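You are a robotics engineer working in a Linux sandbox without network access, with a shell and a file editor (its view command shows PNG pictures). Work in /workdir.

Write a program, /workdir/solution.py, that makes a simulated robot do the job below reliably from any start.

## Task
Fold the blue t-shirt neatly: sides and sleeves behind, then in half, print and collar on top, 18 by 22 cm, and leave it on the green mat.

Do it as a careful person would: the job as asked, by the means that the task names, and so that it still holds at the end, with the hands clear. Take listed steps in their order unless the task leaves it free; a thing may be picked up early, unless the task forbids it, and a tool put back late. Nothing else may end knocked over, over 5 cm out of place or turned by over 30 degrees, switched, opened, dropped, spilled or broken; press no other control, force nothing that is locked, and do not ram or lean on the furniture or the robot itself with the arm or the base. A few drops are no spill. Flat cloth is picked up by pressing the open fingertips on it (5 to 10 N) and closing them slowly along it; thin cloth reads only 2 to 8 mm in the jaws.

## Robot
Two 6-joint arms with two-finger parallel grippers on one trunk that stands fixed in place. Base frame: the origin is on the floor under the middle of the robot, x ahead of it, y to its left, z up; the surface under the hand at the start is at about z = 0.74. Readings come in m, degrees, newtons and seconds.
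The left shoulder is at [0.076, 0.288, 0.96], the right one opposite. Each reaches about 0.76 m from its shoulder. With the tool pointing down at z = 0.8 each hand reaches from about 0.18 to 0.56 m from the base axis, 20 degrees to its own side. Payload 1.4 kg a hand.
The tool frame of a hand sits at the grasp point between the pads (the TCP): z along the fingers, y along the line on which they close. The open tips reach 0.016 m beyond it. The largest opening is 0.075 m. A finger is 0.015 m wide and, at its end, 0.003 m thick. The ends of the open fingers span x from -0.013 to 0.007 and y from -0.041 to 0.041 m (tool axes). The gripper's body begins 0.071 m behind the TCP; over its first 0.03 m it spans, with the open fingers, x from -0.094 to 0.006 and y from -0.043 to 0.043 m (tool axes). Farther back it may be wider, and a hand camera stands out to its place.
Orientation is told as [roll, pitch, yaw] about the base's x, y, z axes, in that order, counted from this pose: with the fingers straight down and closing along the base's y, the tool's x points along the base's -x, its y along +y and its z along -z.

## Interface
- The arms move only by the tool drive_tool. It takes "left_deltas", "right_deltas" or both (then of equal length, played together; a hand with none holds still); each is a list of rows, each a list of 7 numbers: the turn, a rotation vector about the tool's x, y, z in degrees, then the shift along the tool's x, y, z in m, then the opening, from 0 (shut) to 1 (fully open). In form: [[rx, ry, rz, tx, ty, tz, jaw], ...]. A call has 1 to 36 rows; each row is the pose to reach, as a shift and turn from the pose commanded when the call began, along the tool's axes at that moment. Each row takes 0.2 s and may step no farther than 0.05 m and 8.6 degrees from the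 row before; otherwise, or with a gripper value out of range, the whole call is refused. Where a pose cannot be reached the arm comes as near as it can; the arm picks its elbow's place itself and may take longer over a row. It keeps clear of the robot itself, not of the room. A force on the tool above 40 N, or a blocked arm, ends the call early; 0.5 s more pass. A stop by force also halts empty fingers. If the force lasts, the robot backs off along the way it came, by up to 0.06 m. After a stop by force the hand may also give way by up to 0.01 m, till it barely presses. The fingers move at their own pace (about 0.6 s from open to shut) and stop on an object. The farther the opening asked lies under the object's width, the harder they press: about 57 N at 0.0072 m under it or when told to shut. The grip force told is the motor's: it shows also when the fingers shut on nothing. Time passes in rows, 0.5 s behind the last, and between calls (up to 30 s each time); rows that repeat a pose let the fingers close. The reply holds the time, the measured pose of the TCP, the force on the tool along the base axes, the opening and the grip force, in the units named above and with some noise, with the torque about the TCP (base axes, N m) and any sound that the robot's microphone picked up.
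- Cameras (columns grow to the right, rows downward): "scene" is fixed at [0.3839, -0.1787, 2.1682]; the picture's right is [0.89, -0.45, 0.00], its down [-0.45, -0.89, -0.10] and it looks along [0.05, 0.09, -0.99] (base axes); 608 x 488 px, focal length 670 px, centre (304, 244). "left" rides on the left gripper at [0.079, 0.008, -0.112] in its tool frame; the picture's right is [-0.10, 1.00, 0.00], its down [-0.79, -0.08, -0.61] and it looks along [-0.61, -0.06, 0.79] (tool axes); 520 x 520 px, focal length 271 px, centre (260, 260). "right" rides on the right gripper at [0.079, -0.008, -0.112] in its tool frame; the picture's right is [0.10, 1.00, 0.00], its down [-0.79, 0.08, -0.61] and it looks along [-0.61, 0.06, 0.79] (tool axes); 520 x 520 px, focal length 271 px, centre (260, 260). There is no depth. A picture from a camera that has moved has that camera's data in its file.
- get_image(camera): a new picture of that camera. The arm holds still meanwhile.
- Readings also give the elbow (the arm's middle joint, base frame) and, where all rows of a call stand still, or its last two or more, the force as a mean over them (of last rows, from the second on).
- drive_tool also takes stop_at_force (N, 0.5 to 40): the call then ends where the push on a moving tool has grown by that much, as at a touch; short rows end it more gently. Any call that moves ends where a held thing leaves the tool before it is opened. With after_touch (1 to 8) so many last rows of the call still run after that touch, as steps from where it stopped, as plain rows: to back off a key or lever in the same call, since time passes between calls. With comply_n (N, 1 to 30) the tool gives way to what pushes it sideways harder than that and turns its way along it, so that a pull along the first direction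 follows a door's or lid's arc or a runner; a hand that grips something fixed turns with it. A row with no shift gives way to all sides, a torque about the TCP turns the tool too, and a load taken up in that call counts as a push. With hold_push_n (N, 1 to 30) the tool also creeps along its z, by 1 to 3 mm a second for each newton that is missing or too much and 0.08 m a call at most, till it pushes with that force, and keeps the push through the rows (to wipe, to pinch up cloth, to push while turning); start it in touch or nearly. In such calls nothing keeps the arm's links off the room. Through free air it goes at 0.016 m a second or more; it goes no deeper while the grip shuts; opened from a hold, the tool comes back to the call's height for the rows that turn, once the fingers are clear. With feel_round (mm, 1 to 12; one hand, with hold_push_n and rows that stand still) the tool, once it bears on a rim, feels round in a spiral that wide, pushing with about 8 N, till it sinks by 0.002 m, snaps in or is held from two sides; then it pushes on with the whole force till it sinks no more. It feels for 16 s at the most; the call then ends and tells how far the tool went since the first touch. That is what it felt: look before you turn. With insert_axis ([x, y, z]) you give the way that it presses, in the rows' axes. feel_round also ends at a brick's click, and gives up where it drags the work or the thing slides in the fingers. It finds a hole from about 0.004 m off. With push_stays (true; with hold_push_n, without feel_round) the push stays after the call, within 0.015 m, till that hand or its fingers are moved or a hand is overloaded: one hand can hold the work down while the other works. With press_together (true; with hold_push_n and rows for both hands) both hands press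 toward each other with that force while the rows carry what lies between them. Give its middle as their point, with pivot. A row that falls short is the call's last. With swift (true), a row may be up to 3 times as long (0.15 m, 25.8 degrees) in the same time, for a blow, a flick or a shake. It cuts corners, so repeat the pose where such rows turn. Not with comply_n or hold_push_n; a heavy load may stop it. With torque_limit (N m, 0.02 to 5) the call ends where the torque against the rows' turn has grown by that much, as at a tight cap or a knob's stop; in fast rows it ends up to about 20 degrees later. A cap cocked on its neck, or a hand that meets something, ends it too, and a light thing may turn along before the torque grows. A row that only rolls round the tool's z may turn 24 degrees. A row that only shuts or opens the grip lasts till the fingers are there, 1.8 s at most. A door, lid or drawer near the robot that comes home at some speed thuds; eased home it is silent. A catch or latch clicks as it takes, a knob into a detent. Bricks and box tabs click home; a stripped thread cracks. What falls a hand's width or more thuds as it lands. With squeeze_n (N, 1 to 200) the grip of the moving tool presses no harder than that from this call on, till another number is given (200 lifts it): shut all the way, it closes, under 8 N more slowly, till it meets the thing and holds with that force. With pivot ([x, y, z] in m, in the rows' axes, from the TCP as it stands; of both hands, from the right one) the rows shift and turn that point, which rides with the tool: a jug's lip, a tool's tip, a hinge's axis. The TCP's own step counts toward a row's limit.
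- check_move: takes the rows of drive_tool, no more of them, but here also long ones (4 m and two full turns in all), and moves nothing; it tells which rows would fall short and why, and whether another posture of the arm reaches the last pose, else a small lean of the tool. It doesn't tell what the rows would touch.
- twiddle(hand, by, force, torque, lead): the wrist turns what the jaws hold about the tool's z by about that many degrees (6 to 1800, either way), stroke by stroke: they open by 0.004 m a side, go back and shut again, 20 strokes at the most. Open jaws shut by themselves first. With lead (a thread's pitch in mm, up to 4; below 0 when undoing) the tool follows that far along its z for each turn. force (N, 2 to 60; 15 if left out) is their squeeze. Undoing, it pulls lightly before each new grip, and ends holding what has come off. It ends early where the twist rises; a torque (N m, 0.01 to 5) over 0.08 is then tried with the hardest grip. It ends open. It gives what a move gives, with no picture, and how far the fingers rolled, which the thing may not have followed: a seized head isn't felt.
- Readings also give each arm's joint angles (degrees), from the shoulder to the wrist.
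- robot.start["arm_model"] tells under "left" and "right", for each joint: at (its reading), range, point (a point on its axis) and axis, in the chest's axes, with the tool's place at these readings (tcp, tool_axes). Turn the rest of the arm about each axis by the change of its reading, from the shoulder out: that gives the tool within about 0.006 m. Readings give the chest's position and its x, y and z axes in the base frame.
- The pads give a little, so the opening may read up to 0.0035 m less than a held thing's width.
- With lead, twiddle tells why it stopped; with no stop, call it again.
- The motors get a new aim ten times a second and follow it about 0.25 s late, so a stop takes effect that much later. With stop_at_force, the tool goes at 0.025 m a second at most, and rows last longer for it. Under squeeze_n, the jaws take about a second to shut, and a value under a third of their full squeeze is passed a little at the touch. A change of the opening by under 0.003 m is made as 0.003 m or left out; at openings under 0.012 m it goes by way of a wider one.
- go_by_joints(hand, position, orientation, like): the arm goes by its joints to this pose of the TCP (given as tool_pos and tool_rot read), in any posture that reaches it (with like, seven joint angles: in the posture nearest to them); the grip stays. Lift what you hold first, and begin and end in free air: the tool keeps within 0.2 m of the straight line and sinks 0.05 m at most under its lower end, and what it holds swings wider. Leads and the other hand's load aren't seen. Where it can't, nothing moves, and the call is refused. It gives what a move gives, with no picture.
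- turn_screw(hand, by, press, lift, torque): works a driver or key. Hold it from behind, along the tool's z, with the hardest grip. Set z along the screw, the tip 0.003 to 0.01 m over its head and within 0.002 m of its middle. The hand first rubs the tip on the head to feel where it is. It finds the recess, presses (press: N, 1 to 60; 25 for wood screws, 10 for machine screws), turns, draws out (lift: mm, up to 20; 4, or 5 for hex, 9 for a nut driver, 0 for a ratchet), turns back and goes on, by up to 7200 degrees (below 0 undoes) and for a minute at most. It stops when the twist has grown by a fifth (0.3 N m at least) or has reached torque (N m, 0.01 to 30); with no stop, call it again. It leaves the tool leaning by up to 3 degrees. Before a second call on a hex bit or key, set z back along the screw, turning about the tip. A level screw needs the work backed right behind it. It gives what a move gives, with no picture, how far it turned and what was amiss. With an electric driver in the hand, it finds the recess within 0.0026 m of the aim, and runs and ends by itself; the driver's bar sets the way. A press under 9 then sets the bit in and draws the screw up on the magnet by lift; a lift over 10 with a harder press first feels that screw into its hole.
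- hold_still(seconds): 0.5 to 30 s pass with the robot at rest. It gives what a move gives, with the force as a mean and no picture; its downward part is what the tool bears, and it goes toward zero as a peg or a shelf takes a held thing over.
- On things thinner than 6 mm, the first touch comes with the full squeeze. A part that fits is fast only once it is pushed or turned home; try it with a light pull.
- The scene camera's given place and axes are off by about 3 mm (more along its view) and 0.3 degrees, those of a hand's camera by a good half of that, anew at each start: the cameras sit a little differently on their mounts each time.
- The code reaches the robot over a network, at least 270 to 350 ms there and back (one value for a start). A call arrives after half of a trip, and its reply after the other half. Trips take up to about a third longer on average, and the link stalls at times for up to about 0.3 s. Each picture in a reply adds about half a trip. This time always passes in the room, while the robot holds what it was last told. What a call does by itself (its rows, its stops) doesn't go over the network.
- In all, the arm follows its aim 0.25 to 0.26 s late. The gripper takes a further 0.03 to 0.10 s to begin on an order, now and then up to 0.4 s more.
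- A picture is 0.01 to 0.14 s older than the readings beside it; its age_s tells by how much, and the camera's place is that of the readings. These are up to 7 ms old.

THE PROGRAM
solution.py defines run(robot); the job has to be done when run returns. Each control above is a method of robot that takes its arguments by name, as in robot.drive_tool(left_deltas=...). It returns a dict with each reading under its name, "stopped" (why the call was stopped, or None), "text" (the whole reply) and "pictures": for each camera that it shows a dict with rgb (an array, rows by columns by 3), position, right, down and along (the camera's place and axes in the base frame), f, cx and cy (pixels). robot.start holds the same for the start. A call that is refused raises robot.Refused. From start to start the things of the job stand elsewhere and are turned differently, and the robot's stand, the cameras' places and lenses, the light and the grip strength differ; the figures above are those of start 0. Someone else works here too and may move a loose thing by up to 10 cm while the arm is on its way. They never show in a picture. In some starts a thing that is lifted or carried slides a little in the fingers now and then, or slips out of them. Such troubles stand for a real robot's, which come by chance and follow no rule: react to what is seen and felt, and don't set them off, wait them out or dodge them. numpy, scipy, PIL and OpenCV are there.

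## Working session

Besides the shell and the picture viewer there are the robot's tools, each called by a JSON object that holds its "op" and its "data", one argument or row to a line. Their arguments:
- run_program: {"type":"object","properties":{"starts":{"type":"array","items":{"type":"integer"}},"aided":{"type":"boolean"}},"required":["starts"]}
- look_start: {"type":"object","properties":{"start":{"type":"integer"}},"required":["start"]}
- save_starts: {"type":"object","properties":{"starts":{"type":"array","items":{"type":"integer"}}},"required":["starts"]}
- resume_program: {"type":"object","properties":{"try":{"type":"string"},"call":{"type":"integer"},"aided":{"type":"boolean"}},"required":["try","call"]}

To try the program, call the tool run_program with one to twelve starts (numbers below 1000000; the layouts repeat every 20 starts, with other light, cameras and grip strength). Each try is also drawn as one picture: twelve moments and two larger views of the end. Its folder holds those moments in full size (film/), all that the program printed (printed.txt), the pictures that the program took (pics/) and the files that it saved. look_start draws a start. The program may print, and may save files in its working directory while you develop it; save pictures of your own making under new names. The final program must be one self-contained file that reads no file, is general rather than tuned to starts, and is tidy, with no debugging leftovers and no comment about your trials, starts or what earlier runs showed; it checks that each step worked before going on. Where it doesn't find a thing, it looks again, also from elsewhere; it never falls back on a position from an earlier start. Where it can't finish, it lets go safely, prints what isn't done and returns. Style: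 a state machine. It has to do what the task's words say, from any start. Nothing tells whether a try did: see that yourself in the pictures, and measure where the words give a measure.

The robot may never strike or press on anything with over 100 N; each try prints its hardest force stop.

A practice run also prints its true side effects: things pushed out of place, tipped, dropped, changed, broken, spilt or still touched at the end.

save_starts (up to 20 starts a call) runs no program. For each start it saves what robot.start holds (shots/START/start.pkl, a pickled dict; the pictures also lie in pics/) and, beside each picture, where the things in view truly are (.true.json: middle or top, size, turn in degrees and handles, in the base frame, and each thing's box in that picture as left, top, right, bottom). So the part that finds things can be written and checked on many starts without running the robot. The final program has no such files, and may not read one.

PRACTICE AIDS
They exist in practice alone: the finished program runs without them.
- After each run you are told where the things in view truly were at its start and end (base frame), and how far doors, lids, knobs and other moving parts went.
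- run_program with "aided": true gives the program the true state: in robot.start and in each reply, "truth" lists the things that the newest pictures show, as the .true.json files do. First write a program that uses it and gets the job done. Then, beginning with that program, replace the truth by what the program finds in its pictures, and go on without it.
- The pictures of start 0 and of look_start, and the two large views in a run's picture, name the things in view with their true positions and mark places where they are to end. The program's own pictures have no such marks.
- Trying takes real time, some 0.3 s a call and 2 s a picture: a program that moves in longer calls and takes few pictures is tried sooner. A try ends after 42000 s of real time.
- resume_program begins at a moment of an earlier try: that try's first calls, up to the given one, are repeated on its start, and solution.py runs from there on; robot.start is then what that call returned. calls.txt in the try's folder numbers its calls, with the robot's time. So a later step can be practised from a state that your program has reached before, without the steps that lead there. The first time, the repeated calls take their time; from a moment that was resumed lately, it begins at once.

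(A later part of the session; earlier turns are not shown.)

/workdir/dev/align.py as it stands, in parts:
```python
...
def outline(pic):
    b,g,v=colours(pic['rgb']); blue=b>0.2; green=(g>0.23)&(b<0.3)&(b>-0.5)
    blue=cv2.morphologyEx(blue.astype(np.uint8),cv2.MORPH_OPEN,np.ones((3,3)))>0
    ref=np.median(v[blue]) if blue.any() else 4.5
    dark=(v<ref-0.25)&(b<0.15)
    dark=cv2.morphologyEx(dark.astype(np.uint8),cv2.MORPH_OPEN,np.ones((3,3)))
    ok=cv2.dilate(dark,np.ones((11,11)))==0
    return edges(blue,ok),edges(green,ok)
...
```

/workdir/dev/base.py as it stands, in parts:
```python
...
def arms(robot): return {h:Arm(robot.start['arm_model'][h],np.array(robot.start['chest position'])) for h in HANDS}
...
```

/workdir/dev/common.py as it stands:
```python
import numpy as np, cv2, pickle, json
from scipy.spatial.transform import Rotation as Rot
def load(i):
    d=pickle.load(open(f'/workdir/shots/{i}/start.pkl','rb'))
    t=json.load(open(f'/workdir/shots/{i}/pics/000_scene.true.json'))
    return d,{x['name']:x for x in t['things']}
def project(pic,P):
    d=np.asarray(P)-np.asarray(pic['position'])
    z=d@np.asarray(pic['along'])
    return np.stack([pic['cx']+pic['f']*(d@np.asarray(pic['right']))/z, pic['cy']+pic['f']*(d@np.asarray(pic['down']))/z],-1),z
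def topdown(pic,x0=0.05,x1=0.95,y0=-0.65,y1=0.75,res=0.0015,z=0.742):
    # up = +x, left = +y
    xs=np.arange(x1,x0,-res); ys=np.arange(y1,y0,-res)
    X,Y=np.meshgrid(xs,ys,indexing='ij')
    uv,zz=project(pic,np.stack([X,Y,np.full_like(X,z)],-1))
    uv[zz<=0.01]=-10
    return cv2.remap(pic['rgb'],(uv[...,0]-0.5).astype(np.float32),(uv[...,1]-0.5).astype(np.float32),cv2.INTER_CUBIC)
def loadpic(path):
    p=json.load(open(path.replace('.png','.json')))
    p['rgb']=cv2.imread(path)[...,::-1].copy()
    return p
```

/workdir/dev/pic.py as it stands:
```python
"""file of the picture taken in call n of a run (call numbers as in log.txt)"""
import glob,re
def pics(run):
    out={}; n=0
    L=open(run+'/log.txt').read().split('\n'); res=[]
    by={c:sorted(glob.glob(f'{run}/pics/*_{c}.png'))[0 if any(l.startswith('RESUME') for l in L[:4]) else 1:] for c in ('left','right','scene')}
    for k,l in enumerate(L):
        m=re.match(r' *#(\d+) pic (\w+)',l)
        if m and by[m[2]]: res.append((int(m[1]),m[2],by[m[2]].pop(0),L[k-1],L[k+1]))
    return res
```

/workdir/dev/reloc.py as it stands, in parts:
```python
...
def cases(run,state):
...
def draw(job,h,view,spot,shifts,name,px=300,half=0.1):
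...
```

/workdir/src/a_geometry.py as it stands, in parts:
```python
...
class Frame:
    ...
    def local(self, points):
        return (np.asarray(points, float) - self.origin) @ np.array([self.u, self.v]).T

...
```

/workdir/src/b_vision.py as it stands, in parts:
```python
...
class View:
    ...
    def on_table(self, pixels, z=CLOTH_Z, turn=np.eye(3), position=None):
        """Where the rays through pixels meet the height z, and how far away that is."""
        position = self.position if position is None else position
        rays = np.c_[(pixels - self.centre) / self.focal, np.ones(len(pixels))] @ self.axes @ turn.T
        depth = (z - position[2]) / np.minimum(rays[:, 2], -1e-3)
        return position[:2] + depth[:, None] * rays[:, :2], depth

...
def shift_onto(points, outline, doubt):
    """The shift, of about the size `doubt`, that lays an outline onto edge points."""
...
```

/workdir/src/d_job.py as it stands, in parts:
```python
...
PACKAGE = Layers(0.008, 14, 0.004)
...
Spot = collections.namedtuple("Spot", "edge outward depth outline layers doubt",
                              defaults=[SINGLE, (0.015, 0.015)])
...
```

View /tmp/s.png

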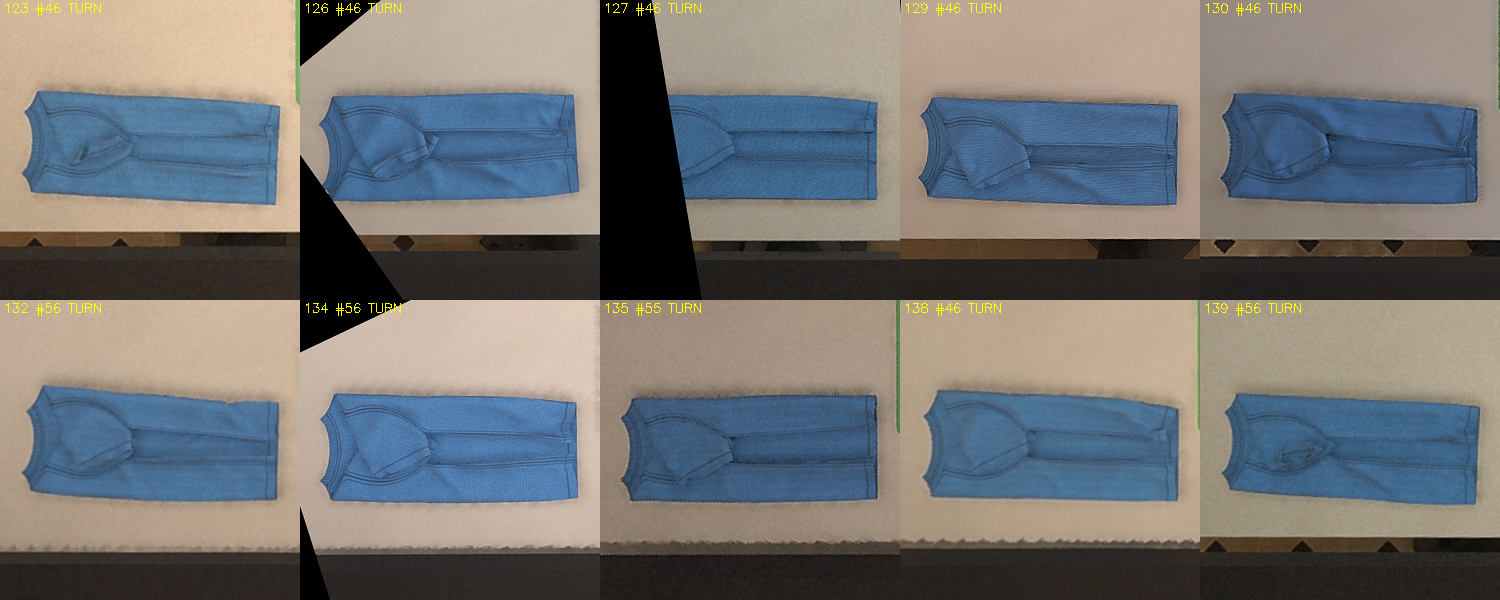

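```bash
cd /workdir && for s in 130 135 127 134; do echo == $s; sed -n '/-> TO_MAT/,$p' runs/016_start$s/log.txt | grep -E "LOOK|seen|TOOK|pressed|RELEASE" | sed 's/near.*size/size/; s/ right//' | cut -c1-170; done; python dev/stages.py /tmp/s.png TO_MAT 4 330 1 runs/016_start130
```

```text
== 130
LOOK [0.593,0.067] 95.71 size [0.201,0.224] mat [0.551,-0.204] -> TO_MAT
  seen [0.001,-0.]
  pressed [0.595,-0.025,0.749,17.472,20.673,20.713,0.044]
  seen [0.001,0.]
  TOOK want 0.033 depth 0.02926 gap 0.003 at [-0.074,-0.009] edge [-0.101,0.006] pose [0.609,-0.005,0.741,17.711,21.469,21.232,0.]
  RELEASE [0.611,-0.003,0.76,18.072,24.636,23.219,0.003] [0.61,-0.004,0.765]
  seen [-0.01,-0.]
  pressed [0.596,-0.035,0.749,17.454,20.467,20.626,0.05]
  seen [0.002,-0.]
  TOOK want 0.037 depth 0.03185 gap 0.0037 at [-0.074,-0.006] edge [-0.101,0.006] pose [0.608,-0.016,0.741,17.711,21.469,21.232,0.]
  RELEASE [0.613,-0.012,0.753,17.935,24.164,23.101,0.004] [0.614,-0.009,0.758]
  seen [-0.004,0.]
  pressed [0.594,-0.025,0.75,27.728,18.567,24.435,0.053]
  seen [-0.007,0.]
  TOOK want 0.041 depth 0.0476 gap 0.006 at [-0.066,-0.006] edge [-0.101,0.006] pose [0.606,-0.003,0.741,27.711,19.854,25.091,0.]
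  RELEASE [0.559,-0.282,0.756,23.091,20.71,27.541,0.006] [0.553,-0.299,0.76]
LOOK [0.572,-0.194] 119 size [0.192,0.225] mat [0.551,-0.204] -> TO_MAT
  seen [-0.016,-0.]
  pressed [0.511,-0.146,0.749,29.455,6.926,-11.948,0.045]
  seen [-0.001,-0.]
  TOOK want 0.033 depth 0.02924 gap 0.0055 at [0.071,0.032] edge [0.096,0.03] pose [0.517,-0.162,0.741,28.98,6.783,-12.247,0.]
  RELEASE [0.526,-0.14,0.76,1.217,7.813,-12.925,0.005] [0.528,-0.136,0.76]
LOOK [0.571,-0.186] 113.2 size [0.193,0.226] mat [0.551,-0.204] -> TO_MAT
  seen [0.002,-0.]
  pressed [0.577,-0.277,0.75,23.303,10.871,19.904,0.046]
  seen [0.001,-0.]
  TOOK want 0.033 depth 0.03125 gap 0.0057 at [-0.075,0.026] edge [-0.097,0.03] pose [0.577,-0.263,0.741,23.199,11.03,19.959,0.]
  RELEASE [0.528,-0.28,0.753,0.721,12.483,20.583,0.006] [0.52,-0.283,0.76]
LOOK [0.558,-0.203] 96.93 size [0.19,0.221] mat [0.551,-0.204] -> CHECK
== 135
LOOK [0.569,0.052] 79.22 size [0.197,0.226] mat [0.497,-0.201] -> TO_MAT
  seen [0.015,0.]
  pressed [0.56,-0.022,0.752,-10.541,8.783,12.88,0.045]
  seen [0.003,-0.]
  TOOK want 0.033 depth 0.02849 gap 0.0028 at [-0.075,-0.007] edge [-0.099,-0.005] pose [0.565,-0.008,0.741,-10.784,8.514,12.63,0.]
  RELEASE [0.566,-0.01,0.759,-11.434,10.675,15.101,0.003] [0.564,-0.009,0.764]
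  seen [0.017,0.]
  pressed [0.56,-0.025,0.754,-10.926,8.419,12.605,0.05]
  seen [0.002,-0.]
  TOOK want 0.037 depth 0.03 gap 0.0035 at [-0.079,-0.007] edge [-0.099,-0.005] pose [0.565,-0.011,0.741,-10.784,8.514,12.63,0.]
  RELEASE [0.566,-0.012,0.755,-11.461,10.646,14.386,0.004] [0.567,-0.008,0.76]
  seen [0.014,-0.]
  pressed [0.566,-0.021,0.754,-10.686,10.075,13.501,0.054]
  seen [0.003,0.]
  TOOK want 0.041 depth 0.03605 gap 0.0044 at [-0.073,-0.012] edge [-0.099,-0.005] pose [0.57,-0.008,0.741,-10.784,8.514,12.63,0.]
  RELEASE [0.509,-0.265,0.757,-0.416,8.254,13.034,0.004] [0.514,-0.268,0.76]
LOOK [0.512,-0.181] 93.81 size [0.198,0.233] mat [0.497,-0.201] -> CHECK
== 127
LOOK [0.574,0.014] 87.27 size [0.191,0.213] mat [0.544,-0.304] -> TO_MAT
  seen [0.008,-0.]
  pressed [0.574,-0.065,0.748,-2.174,18.099,12.897,0.045]
  seen [0.001,-0.]
  TOOK want 0.033 depth 0.02996 gap 0.0063 at [-0.07,-0.015] edge [-0.095,-0.007] pose [0.586,-0.049,0.741,-2.726,18.646,13.128,0.]
  RELEASE [0.558,-0.374,0.755,0.186,18.93,13.845,0.006] [0.562,-0.377,0.76]
LOOK [0.553,-0.297] 94.09 size [0.196,0.214] mat [0.544,-0.304] -> CHECK
== 134
LOOK [0.609,0.065] 90 size [0.186,0.206] mat [0.506,-0.196] -> TO_MAT
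  seen [-0.004,-0.]
  pressed [0.592,-0.022,0.75,0.066,23.372,13.614,0.045]
  seen [0.,-0.]
  TOOK want 0.033 depth 0.03264 gap 0.005 at [-0.064,0.002] edge [-0.093,0.014] pose [0.607,-0.004,0.741,-0.,24.,14.,0.]
  RELEASE [0.507,-0.276,0.756,0.761,25.125,16.648,0.005] [0.5,-0.29,0.76]
LOOK [0.525,-0.194] 95 size [0.194,0.22] mat [0.506,-0.196] -> CHECK
```

View /tmp/s.png

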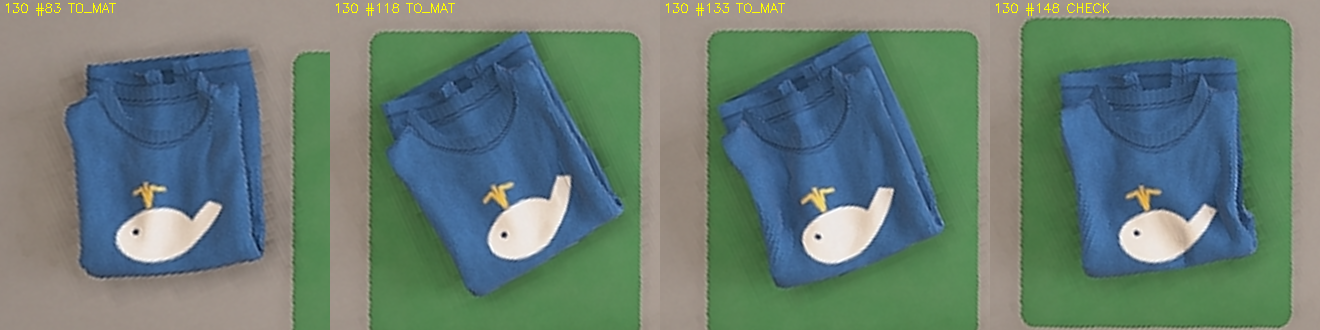

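```bash
cd /workdir && cat > /tmp/pk.py <<'EOF'
import sys; sys.path.insert(0,'/workdir/dev'); sys.argv=sys.argv[:1]
from reloc import *
import glob
T=[]
for run in sorted(glob.glob('/workdir/runs/016_start*')+glob.glob('/workdir/runs/009_start*')):
    for job,h,pic,seen,n in cases(run,'TO_MAT'):
        half=abs(job.outline[0,0]); spot=Spot(np.array([-half,0]),180,0.03,job.silhouette,PACKAGE)
        view=job.arms.view(h,pic); view.rgb=pic['rgb']
        p=job.shirt.local(view.on_table(view.blue_edge,0.748)[0]); p=p[np.linalg.norm(p-spot.edge,axis=1)<0.135]
        new=shift_onto(p,spot.outline,np.array([0.015,0.015]))
        T.append(draw(job,h,view,spot,[0,seen,new],f'{run[-3:]} {np.round(seen*1000)} {np.round(new*1000)}',300,0.17)); break
cv2.imwrite('/tmp/h.png',np.vstack([np.hstack(T[k:k+5]) for k in range(0,len(T),5)])[...,::-1])
EOF
python /tmp/pk.py
```

```text
(no output)
```

View /tmp/h.png

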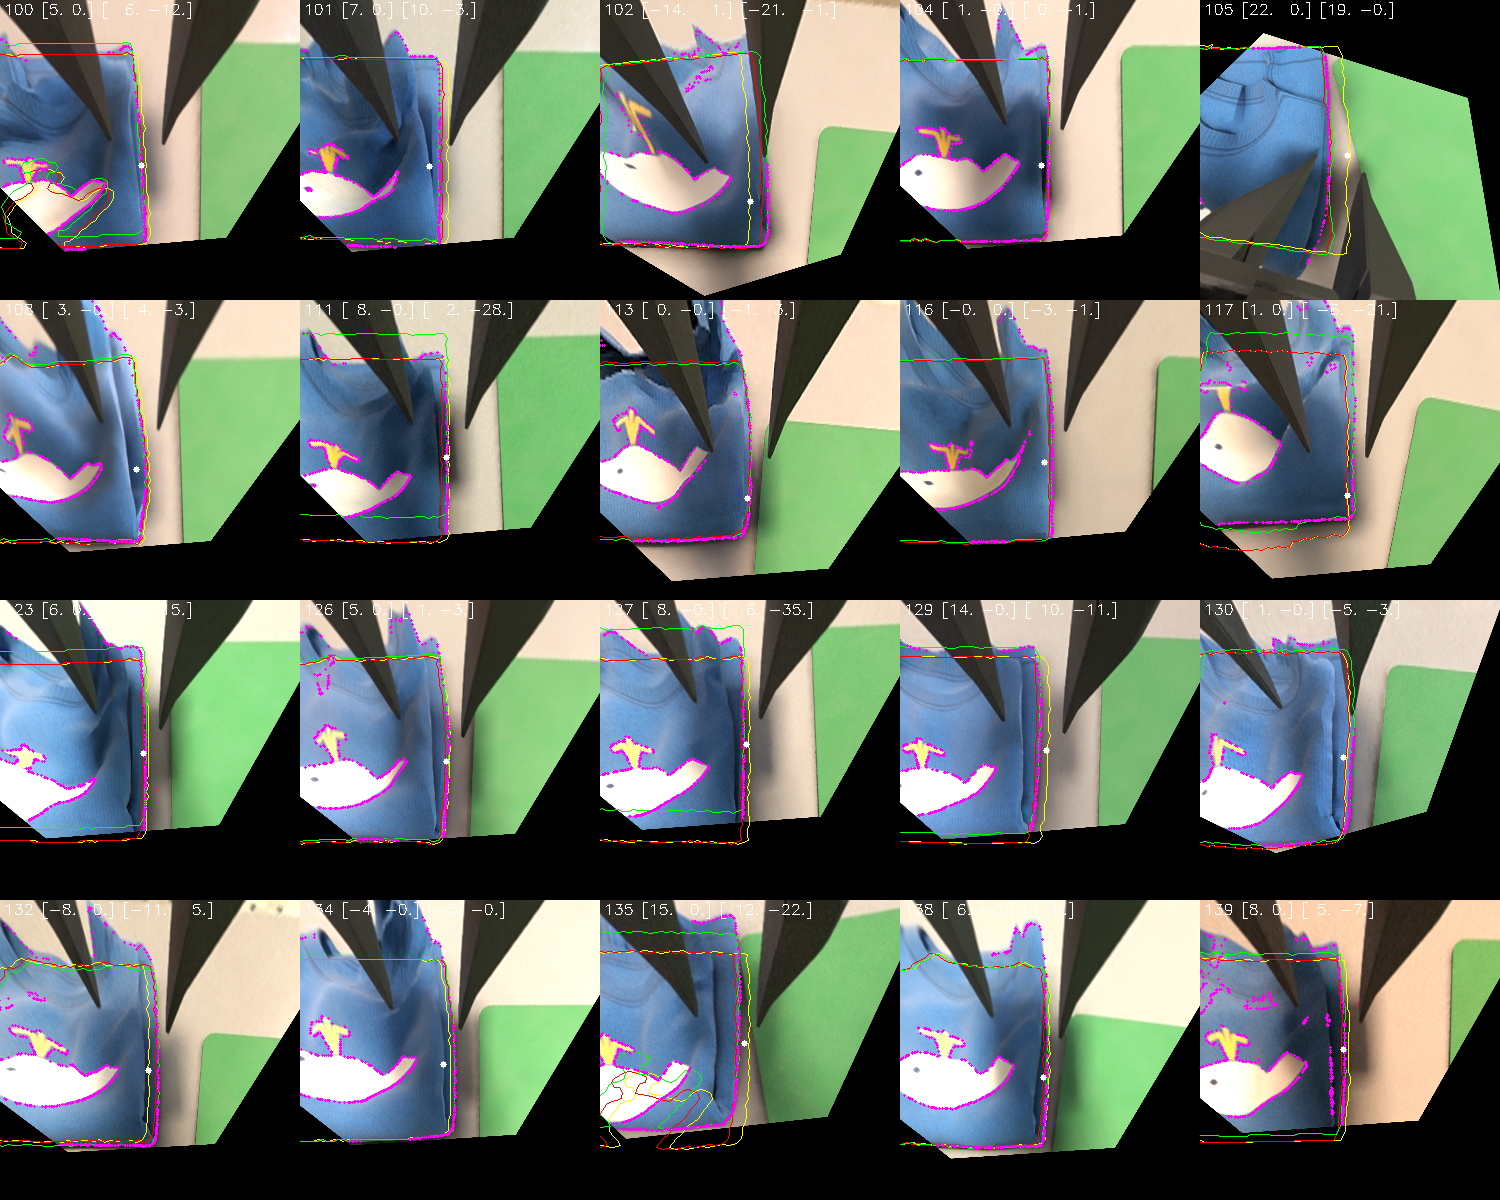

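```bash
cd /workdir && wc -l src/*.py && cat src/a_geometry.py && cat dev/build.sh
```

```text
  115 src/a_geometry.py
  186 src/b_vision.py
  398 src/c_motion.py
  421 src/d_job.py
 1120 total
"""Fold the blue t-shirt to 18 x 22 cm, print and collar on top, and leave it on the green mat."""
import collections
import contextlib
import enum
import itertools
import re

import cv2
import numpy as np
from scipy.ndimage import map_coordinates
from scipy.optimize import least_squares
from scipy.spatial.transform import Rotation

TABLE_Z = 0.74
CLOTH_Z = 0.743
WIDTH, LENGTH = 0.18, 0.22

# The flat shirt's outline: u across, v from the middle of the hem to the collar.
HALF_OUTLINE = np.array([(0.1655, 0), (0.1665, 0.262), (0.204, 0.249), (0.258, 0.338),
                         (0.238, 0.354), (0.152, 0.402), (0.076, 0.431), (0.054, 0.447),
                         (0.03, 0.435), (0, 0.432)])
SHIRT = np.vstack([HALF_OUTLINE, (HALF_OUTLINE * [-1, 1])[-2::-1]])


class Trouble(Exception):
    """A step did not go as it should."""


class Slip(Trouble):
    """Cloth has slid out from between the fingers."""


# ---------------------------------------------------------------- plane geometry

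def unit(vector):
    return np.asarray(vector, float) / np.linalg.norm(vector)


def heading(degrees):
    return np.array([np.cos(np.radians(degrees)), np.sin(np.radians(degrees))])


def bearing(vector):
    return np.degrees(np.arctan2(vector[1], vector[0]))


def wrap(degrees):
    return (degrees + 180) % 360 - 180


class Frame:
    """A place on the table: an origin, and axes u and v turned by `angle` from x and y."""

    def __init__(self, origin, angle):
        self.origin, self.angle = np.array(origin, float), float(angle)
        self.u, self.v = heading(angle), heading(angle + 90)

    def world(self, points):
        return self.origin + np.asarray(points, float) @ [self.u, self.v]

    def local(self, points):
        return (np.asarray(points, float) - self.origin) @ np.array([self.u, self.v]).T

    @staticmethod
    def through(local, world, angle):
        """The frame of that angle which has its point `local` at `world`."""
        return Frame(np.asarray(world) - Frame((0, 0), angle).world(local), angle)


def rectangle(width, length):
    return np.array([(1, -1), (1, 1), (-1, 1), (-1, -1)]) * [width / 2, length / 2]


def folded_in(outline, side, at_hem, at_shoulder):
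    """An outline with one side folded in, along a line so far from the middle at its two ends."""
    kept = []
    for a, b in zip(outline, np.roll(outline, -1, 0)):
        over_a, over_b = (side * u - at_hem - (at_shoulder - at_hem) * v / 0.42 for u, v in (a, b))
        if over_a <= 0:
            kept.append(a)
        if over_a * over_b < 0:
            kept.append(a + (b - a) * over_a / (over_a - over_b))
    return np.array(kept)


def with_creases(creases):
    """The shirt's outline with its sides folded in; `creases` has the two distances for each side."""
    outline = SHIRT
    for side, crease in creases.items():
        outline = folded_in(outline, side, *crease)
    return outline


def distance_outside(points, polygon):
    """Signed distances of points from an anticlockwise polygon, negative inside."""
    sides = np.roll(polygon, -1, 0) - polygon
    offsets = points[:, None] - polygon
    along = np.clip((offsets * sides).sum(-1) / (sides ** 2).sum(-1), 0, 1)
    distance = np.linalg.norm(offsets - along[..., None] * sides, axis=-1).min(1)
    spans = (offsets[..., 1] >= 0) != (offsets[..., 1] >= sides[:, 1])
    left = (sides[:, 0] * offsets[..., 1] - sides[:, 1] * offsets[..., 0]) * sides[:, 1] > 0
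    return np.where((spans & left).sum(1) % 2, -distance, distance)


def robust_fit(misfit, spread, scales=(8, 3, 1)):
    """The parameters that make misfit() small, outliers aside; `spread` is their expected size."""
    def residuals(x, scale):
        r = misfit(x * spread) / scale
        return np.r_[0.4 * scale * np.sign(r) * np.sqrt(np.log1p(r ** 2)), x]

    x = np.zeros(len(spread))
    for scale in scales:
        x = least_squares(residuals, x, args=(scale,), max_nfev=25).x
    return x * spread

#!/bin/bash
cd /workdir; cat src/a_geometry.py src/b_vision.py src/c_motion.py src/d_job.py "$@" > solution.py
```

```bash
cd /workdir && cat src/b_vision.py
```

```text
# ---------------------------------------------------------------- seeing

MAP_CORNER, MAP_CELL, MAP_SHAPE = np.array([0.04, -0.72]), 0.002, (460, 760)
MAP_POINTS = MAP_CORNER + MAP_CELL * np.dstack(np.indices(MAP_SHAPE))


def cleaned(mask, size=3):
    return cv2.morphologyEx(mask.astype(np.uint8), cv2.MORPH_OPEN, np.ones((size, size))) > 0


def largest_patch(mask):
    """The largest connected patch of a mask, with its holes filled."""
    contours, _ = cv2.findContours(mask.astype(np.uint8), cv2.RETR_EXTERNAL, cv2.CHAIN_APPROX_NONE)
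    patch = np.zeros(mask.shape, np.uint8)
    if contours:
        cv2.drawContours(patch, [max(contours, key=cv2.contourArea)], -1, 1, -1)
    return patch > 0


def grown(mask, distance):
    return cv2.distanceTransform((~mask).astype(np.uint8), cv2.DIST_L2, 3) * MAP_CELL <= distance


def area(mask):
    return mask.sum() * MAP_CELL ** 2


def drawn(polygon):
    """A polygon on the table, as a mask of the map."""
    mask = np.zeros(MAP_SHAPE, np.uint8)
    cells = np.round((polygon - MAP_CORNER)[:, ::-1] / MAP_CELL * 16).astype(np.int32)
    return cv2.fillPoly(mask, [cells], 1, shift=4) > 0


def box_round(mask, angle):
    """The smallest rectangle round a mask of the map: its frame, nearest to `angle`, and size."""
    middle, size, turn = cv2.minAreaRect(MAP_POINTS[mask].astype(np.float32))
    quarters = round(wrap(angle - turn) / 90)
    return Frame(middle, wrap(turn + 90 * quarters)), np.array(size[::-1] if quarters % 2 else size)


class View:
    """One picture, sorted by colour, and the camera that took it."""

    def __init__(self, picture, gripper=()):
        """`gripper` lists the convex parts of a hand that stand in its own camera's way."""
        self.position = np.array(picture["position"], float)
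        self.axes = np.array([picture[name] for name in ("right", "down", "along")], float)
        self.focal, self.centre = picture["f"], np.array([picture["cx"], picture["cy"]])
        logs = np.log(cv2.GaussianBlur(picture["rgb"].astype(np.float32), (0, 0), 0.8) + 8)
        red, green, blue = logs.transpose(2, 0, 1)
        self.green = cleaned((green - (red + blue) / 2 > 0.2) & (green - red > 0.15)
                             & (green - blue > 0.1))
        self.blue = cleaned(blue - red > 0.22) & ~self.green
        self.hidden = np.zeros(self.blue.shape, np.uint8)
        for part in gripper:
            cv2.fillConvexPoly(self.hidden, cv2.convexHull(self.pixels(part).astype(np.int32)), 1)
        self.hidden = cv2.dilate(self.hidden, np.ones((9, 9))) > 0
        self.blue_edge, self.green_edge = (self._edge(mask, green, 0.8 if gripper else 0.15)
                                           for mask in (self.blue, self.green))

    def _edge(self, mask, brightness, darker):
        """Pixels where a mask ends on the table, and not at a dark part of the robot."""
        rows, columns = np.nonzero(mask[:, 1:] != mask[:, :-1])
        across = np.c_[columns + 1.0, rows + 0.5]
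        rows, columns = np.nonzero(mask[1:] != mask[:-1])
        pixels = np.vstack([across, np.c_[columns + 0.5, rows + 1.0]])
        pixels = pixels[((pixels > 6) & (pixels < np.array(mask.shape[::-1]) - 6)).all(1)]
        pixels = np.random.default_rng(0).permutation(pixels)[::3]
        down, right = np.gradient(cv2.GaussianBlur(mask.astype(np.float32), (0, 0), 2))
        columns, rows = pixels.astype(int).T
        inward = np.c_[right[rows, columns], down[rows, columns]]
        inward /= np.linalg.norm(inward, axis=1, keepdims=True) + 1e-9
        inside, *outside = (map_coordinates(brightness, (pixels + step * inward).T[::-1], order=0,
                                            mode="nearest") for step in (5, -5, -14))
        return pixels[(np.max(outside, 0) > inside - darker) & ~self.hidden[rows, columns]]

    def pixels(self, points):
        rays = (points - self.position) @ self.axes.T
        return self.centre + self.focal * rays[..., :2] / np.maximum(rays[..., 2:], 1e-3)

    def on_table(self, pixels, z=CLOTH_Z, turn=np.eye(3), position=None):
        """Where the rays through pixels meet the height z, and how far away that is."""
        position = self.position if position is None else position
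        rays = np.c_[(pixels - self.centre) / self.focal, np.ones(len(pixels))] @ self.axes @ turn.T
        depth = (z - position[2]) / np.minimum(rays[:, 2], -1e-3)
        return position[:2] + depth[:, None] * rays[:, :2], depth

    def mapped(self, mask):
        """A mask of the picture as a mask of the map."""
        pixels = self.pixels(np.dstack([MAP_POINTS, np.full(MAP_SHAPE, CLOTH_Z)])) - 0.5
        return cv2.remap(mask.astype(np.float32), pixels.astype(np.float32), None,
                         cv2.INTER_LINEAR) > 0.5

    def edge_points(self, pixels, patch):
        """The edge pixels that belong to a patch of the map, as points on the table."""
        points, _ = self.on_table(pixels)
        cells = np.round((points - MAP_CORNER) / MAP_CELL).astype(int)
        on_map = ((cells >= 0) & (cells < MAP_SHAPE)).all(1)
        rim = cv2.morphologyEx(patch.astype(np.uint8), cv2.MORPH_GRADIENT, np.ones((7, 7)))
        return points[on_map][rim[tuple(cells[on_map].T)] > 0]


def fit_outline(points, frame, outline_of, spread=()):
    """Move a frame, and set the sizes in outline_of(*sizes), so that it meets edge points."""
    middle = frame.local(points).mean(0)

    def moved(x):
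        return Frame.through(middle, frame.world(middle) + x[:2], frame.angle + x[2])

    x = robust_fit(lambda x: distance_outside(moved(x).local(points), outline_of(*x[3:])) / 0.002,
                   np.array([0.03, 0.03, 6, *spread]))
    return moved(x), x[3:]


def shift_onto(points, outline, doubt):
    """The shift, of about the size `doubt`, that lays an outline onto edge points."""
    steps = np.array(list(itertools.product(np.linspace(-2.7, 2.7, 19), repeat=2)))
    misses = [abs(distance_outside(points[:60] - step * doubt, outline)) for step in steps]
    rough = doubt * steps[np.argmin(np.minimum(misses, 0.006).sum(1) / 0.004 + (steps ** 2).sum(1))]
    return rough + robust_fit(lambda more: distance_outside(points - rough - more, outline) / 0.0015,
                              doubt / 3, (3, 1))


class Sight:
    """The shirt and the mat on the map of the table, from one or more views."""

    def __init__(self, *views):
        self.seen = np.any([view.mapped(~view.hidden) for view in views], 0)
        self.blue = np.any([view.mapped(view.blue) for view in views], 0)
        self.green = largest_patch(np.any([view.mapped(view.green) for view in views], 0))
        self.cloth = largest_patch(self.blue)
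        self.cloth_edge = np.vstack([view.edge_points(view.blue_edge, self.cloth) for view in views])
        self.mat_edge = np.vstack([view.edge_points(view.green_edge, self.green) for view in views])
        self.shows_both = (min(area(self.cloth), area(self.green)) > 0.015
                           and min(len(self.cloth_edge), len(self.mat_edge)) > 30)

    def mat(self):
        """The mat's frame and its corners."""
        frame, size = box_round(self.green, 0)
        frame, more = fit_outline(self.mat_edge, frame, lambda *more: rectangle(*(size + more)),
                                  (0.01, 0.01))
        return frame, frame.world(rectangle(*(size + more)))

    def silhouette(self, expected):
        """The cloth's outline; where it runs out of the picture, the expected one stands in."""
        whole = largest_patch(self.cloth | (drawn(expected) & grown(~self.seen, 0.006)))
        contours, _ = cv2.findContours(whole.astype(np.uint8), cv2.RETR_EXTERNAL,
                                       cv2.CHAIN_APPROX_NONE)
        return MAP_CORNER + MAP_CELL * contours[0][::3, 0, ::-1]

    def search(self, outline, angles):
        """The frame, roughly, in which an outline best covers the blue."""
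        step = 4
        evidence = cv2.resize(np.where(self.blue, 1, -0.3 * self.seen).astype(np.float32), None,
                              fx=1 / step, fy=1 / step, interpolation=cv2.INTER_AREA)
        middle = (outline.min(0) + outline.max(0)) / 2
        size = int(np.linalg.norm(outline - middle, axis=1).max() / (step * MAP_CELL)) + 1
        best = -np.inf, None
        for angle in angles:
            cells = Frame.through(middle, (0, 0), angle).world(outline) / (step * MAP_CELL) + size
            stamp = cv2.fillPoly(np.zeros((2 * size + 1,) * 2, np.float32),
                                 [np.round(cells[:, ::-1]).astype(np.int32)], 1)
            score = cv2.filter2D(evidence, -1, stamp, borderType=cv2.BORDER_CONSTANT)
            cell = np.array(np.unravel_index(score.argmax(), score.shape))
            if score.max() > best[0]:
                place = MAP_CORNER + MAP_CELL * (step * cell + (step - 1) / 2)
                best = score.max(), Frame.through(middle, place, angle)
        return best[1]

    def match(self, outline_of, angles, spread=()):
        """Fit outline_of(*sizes) to the cloth: the share of its edge met, the frame, the sizes."""
        rough = self.search(outline_of(*np.zeros(len(spread))), angles)
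        frame, sizes = fit_outline(self.cloth_edge, rough, outline_of, spread)
        misses = distance_outside(frame.local(self.cloth_edge), outline_of(*sizes))
        return np.mean(abs(misses) < 0.006), frame, sizes

    def shows_print(self, corners):
        inside = ~grown(~drawn(corners), 0.015)
        return area(cleaned(inside & ~self.blue & ~self.green)) > 0.001

    def has_moved(self, view):
        """Whether a later view shows cloth or mat beside where they lay; arms only hide them."""
        return any(area(cleaned(view.mapped(now) & grown(then, 0.12) & ~grown(then, 0.006))) > 0.0015
                   for now, then in ((view.blue, self.cloth), (view.green, self.green)))
```

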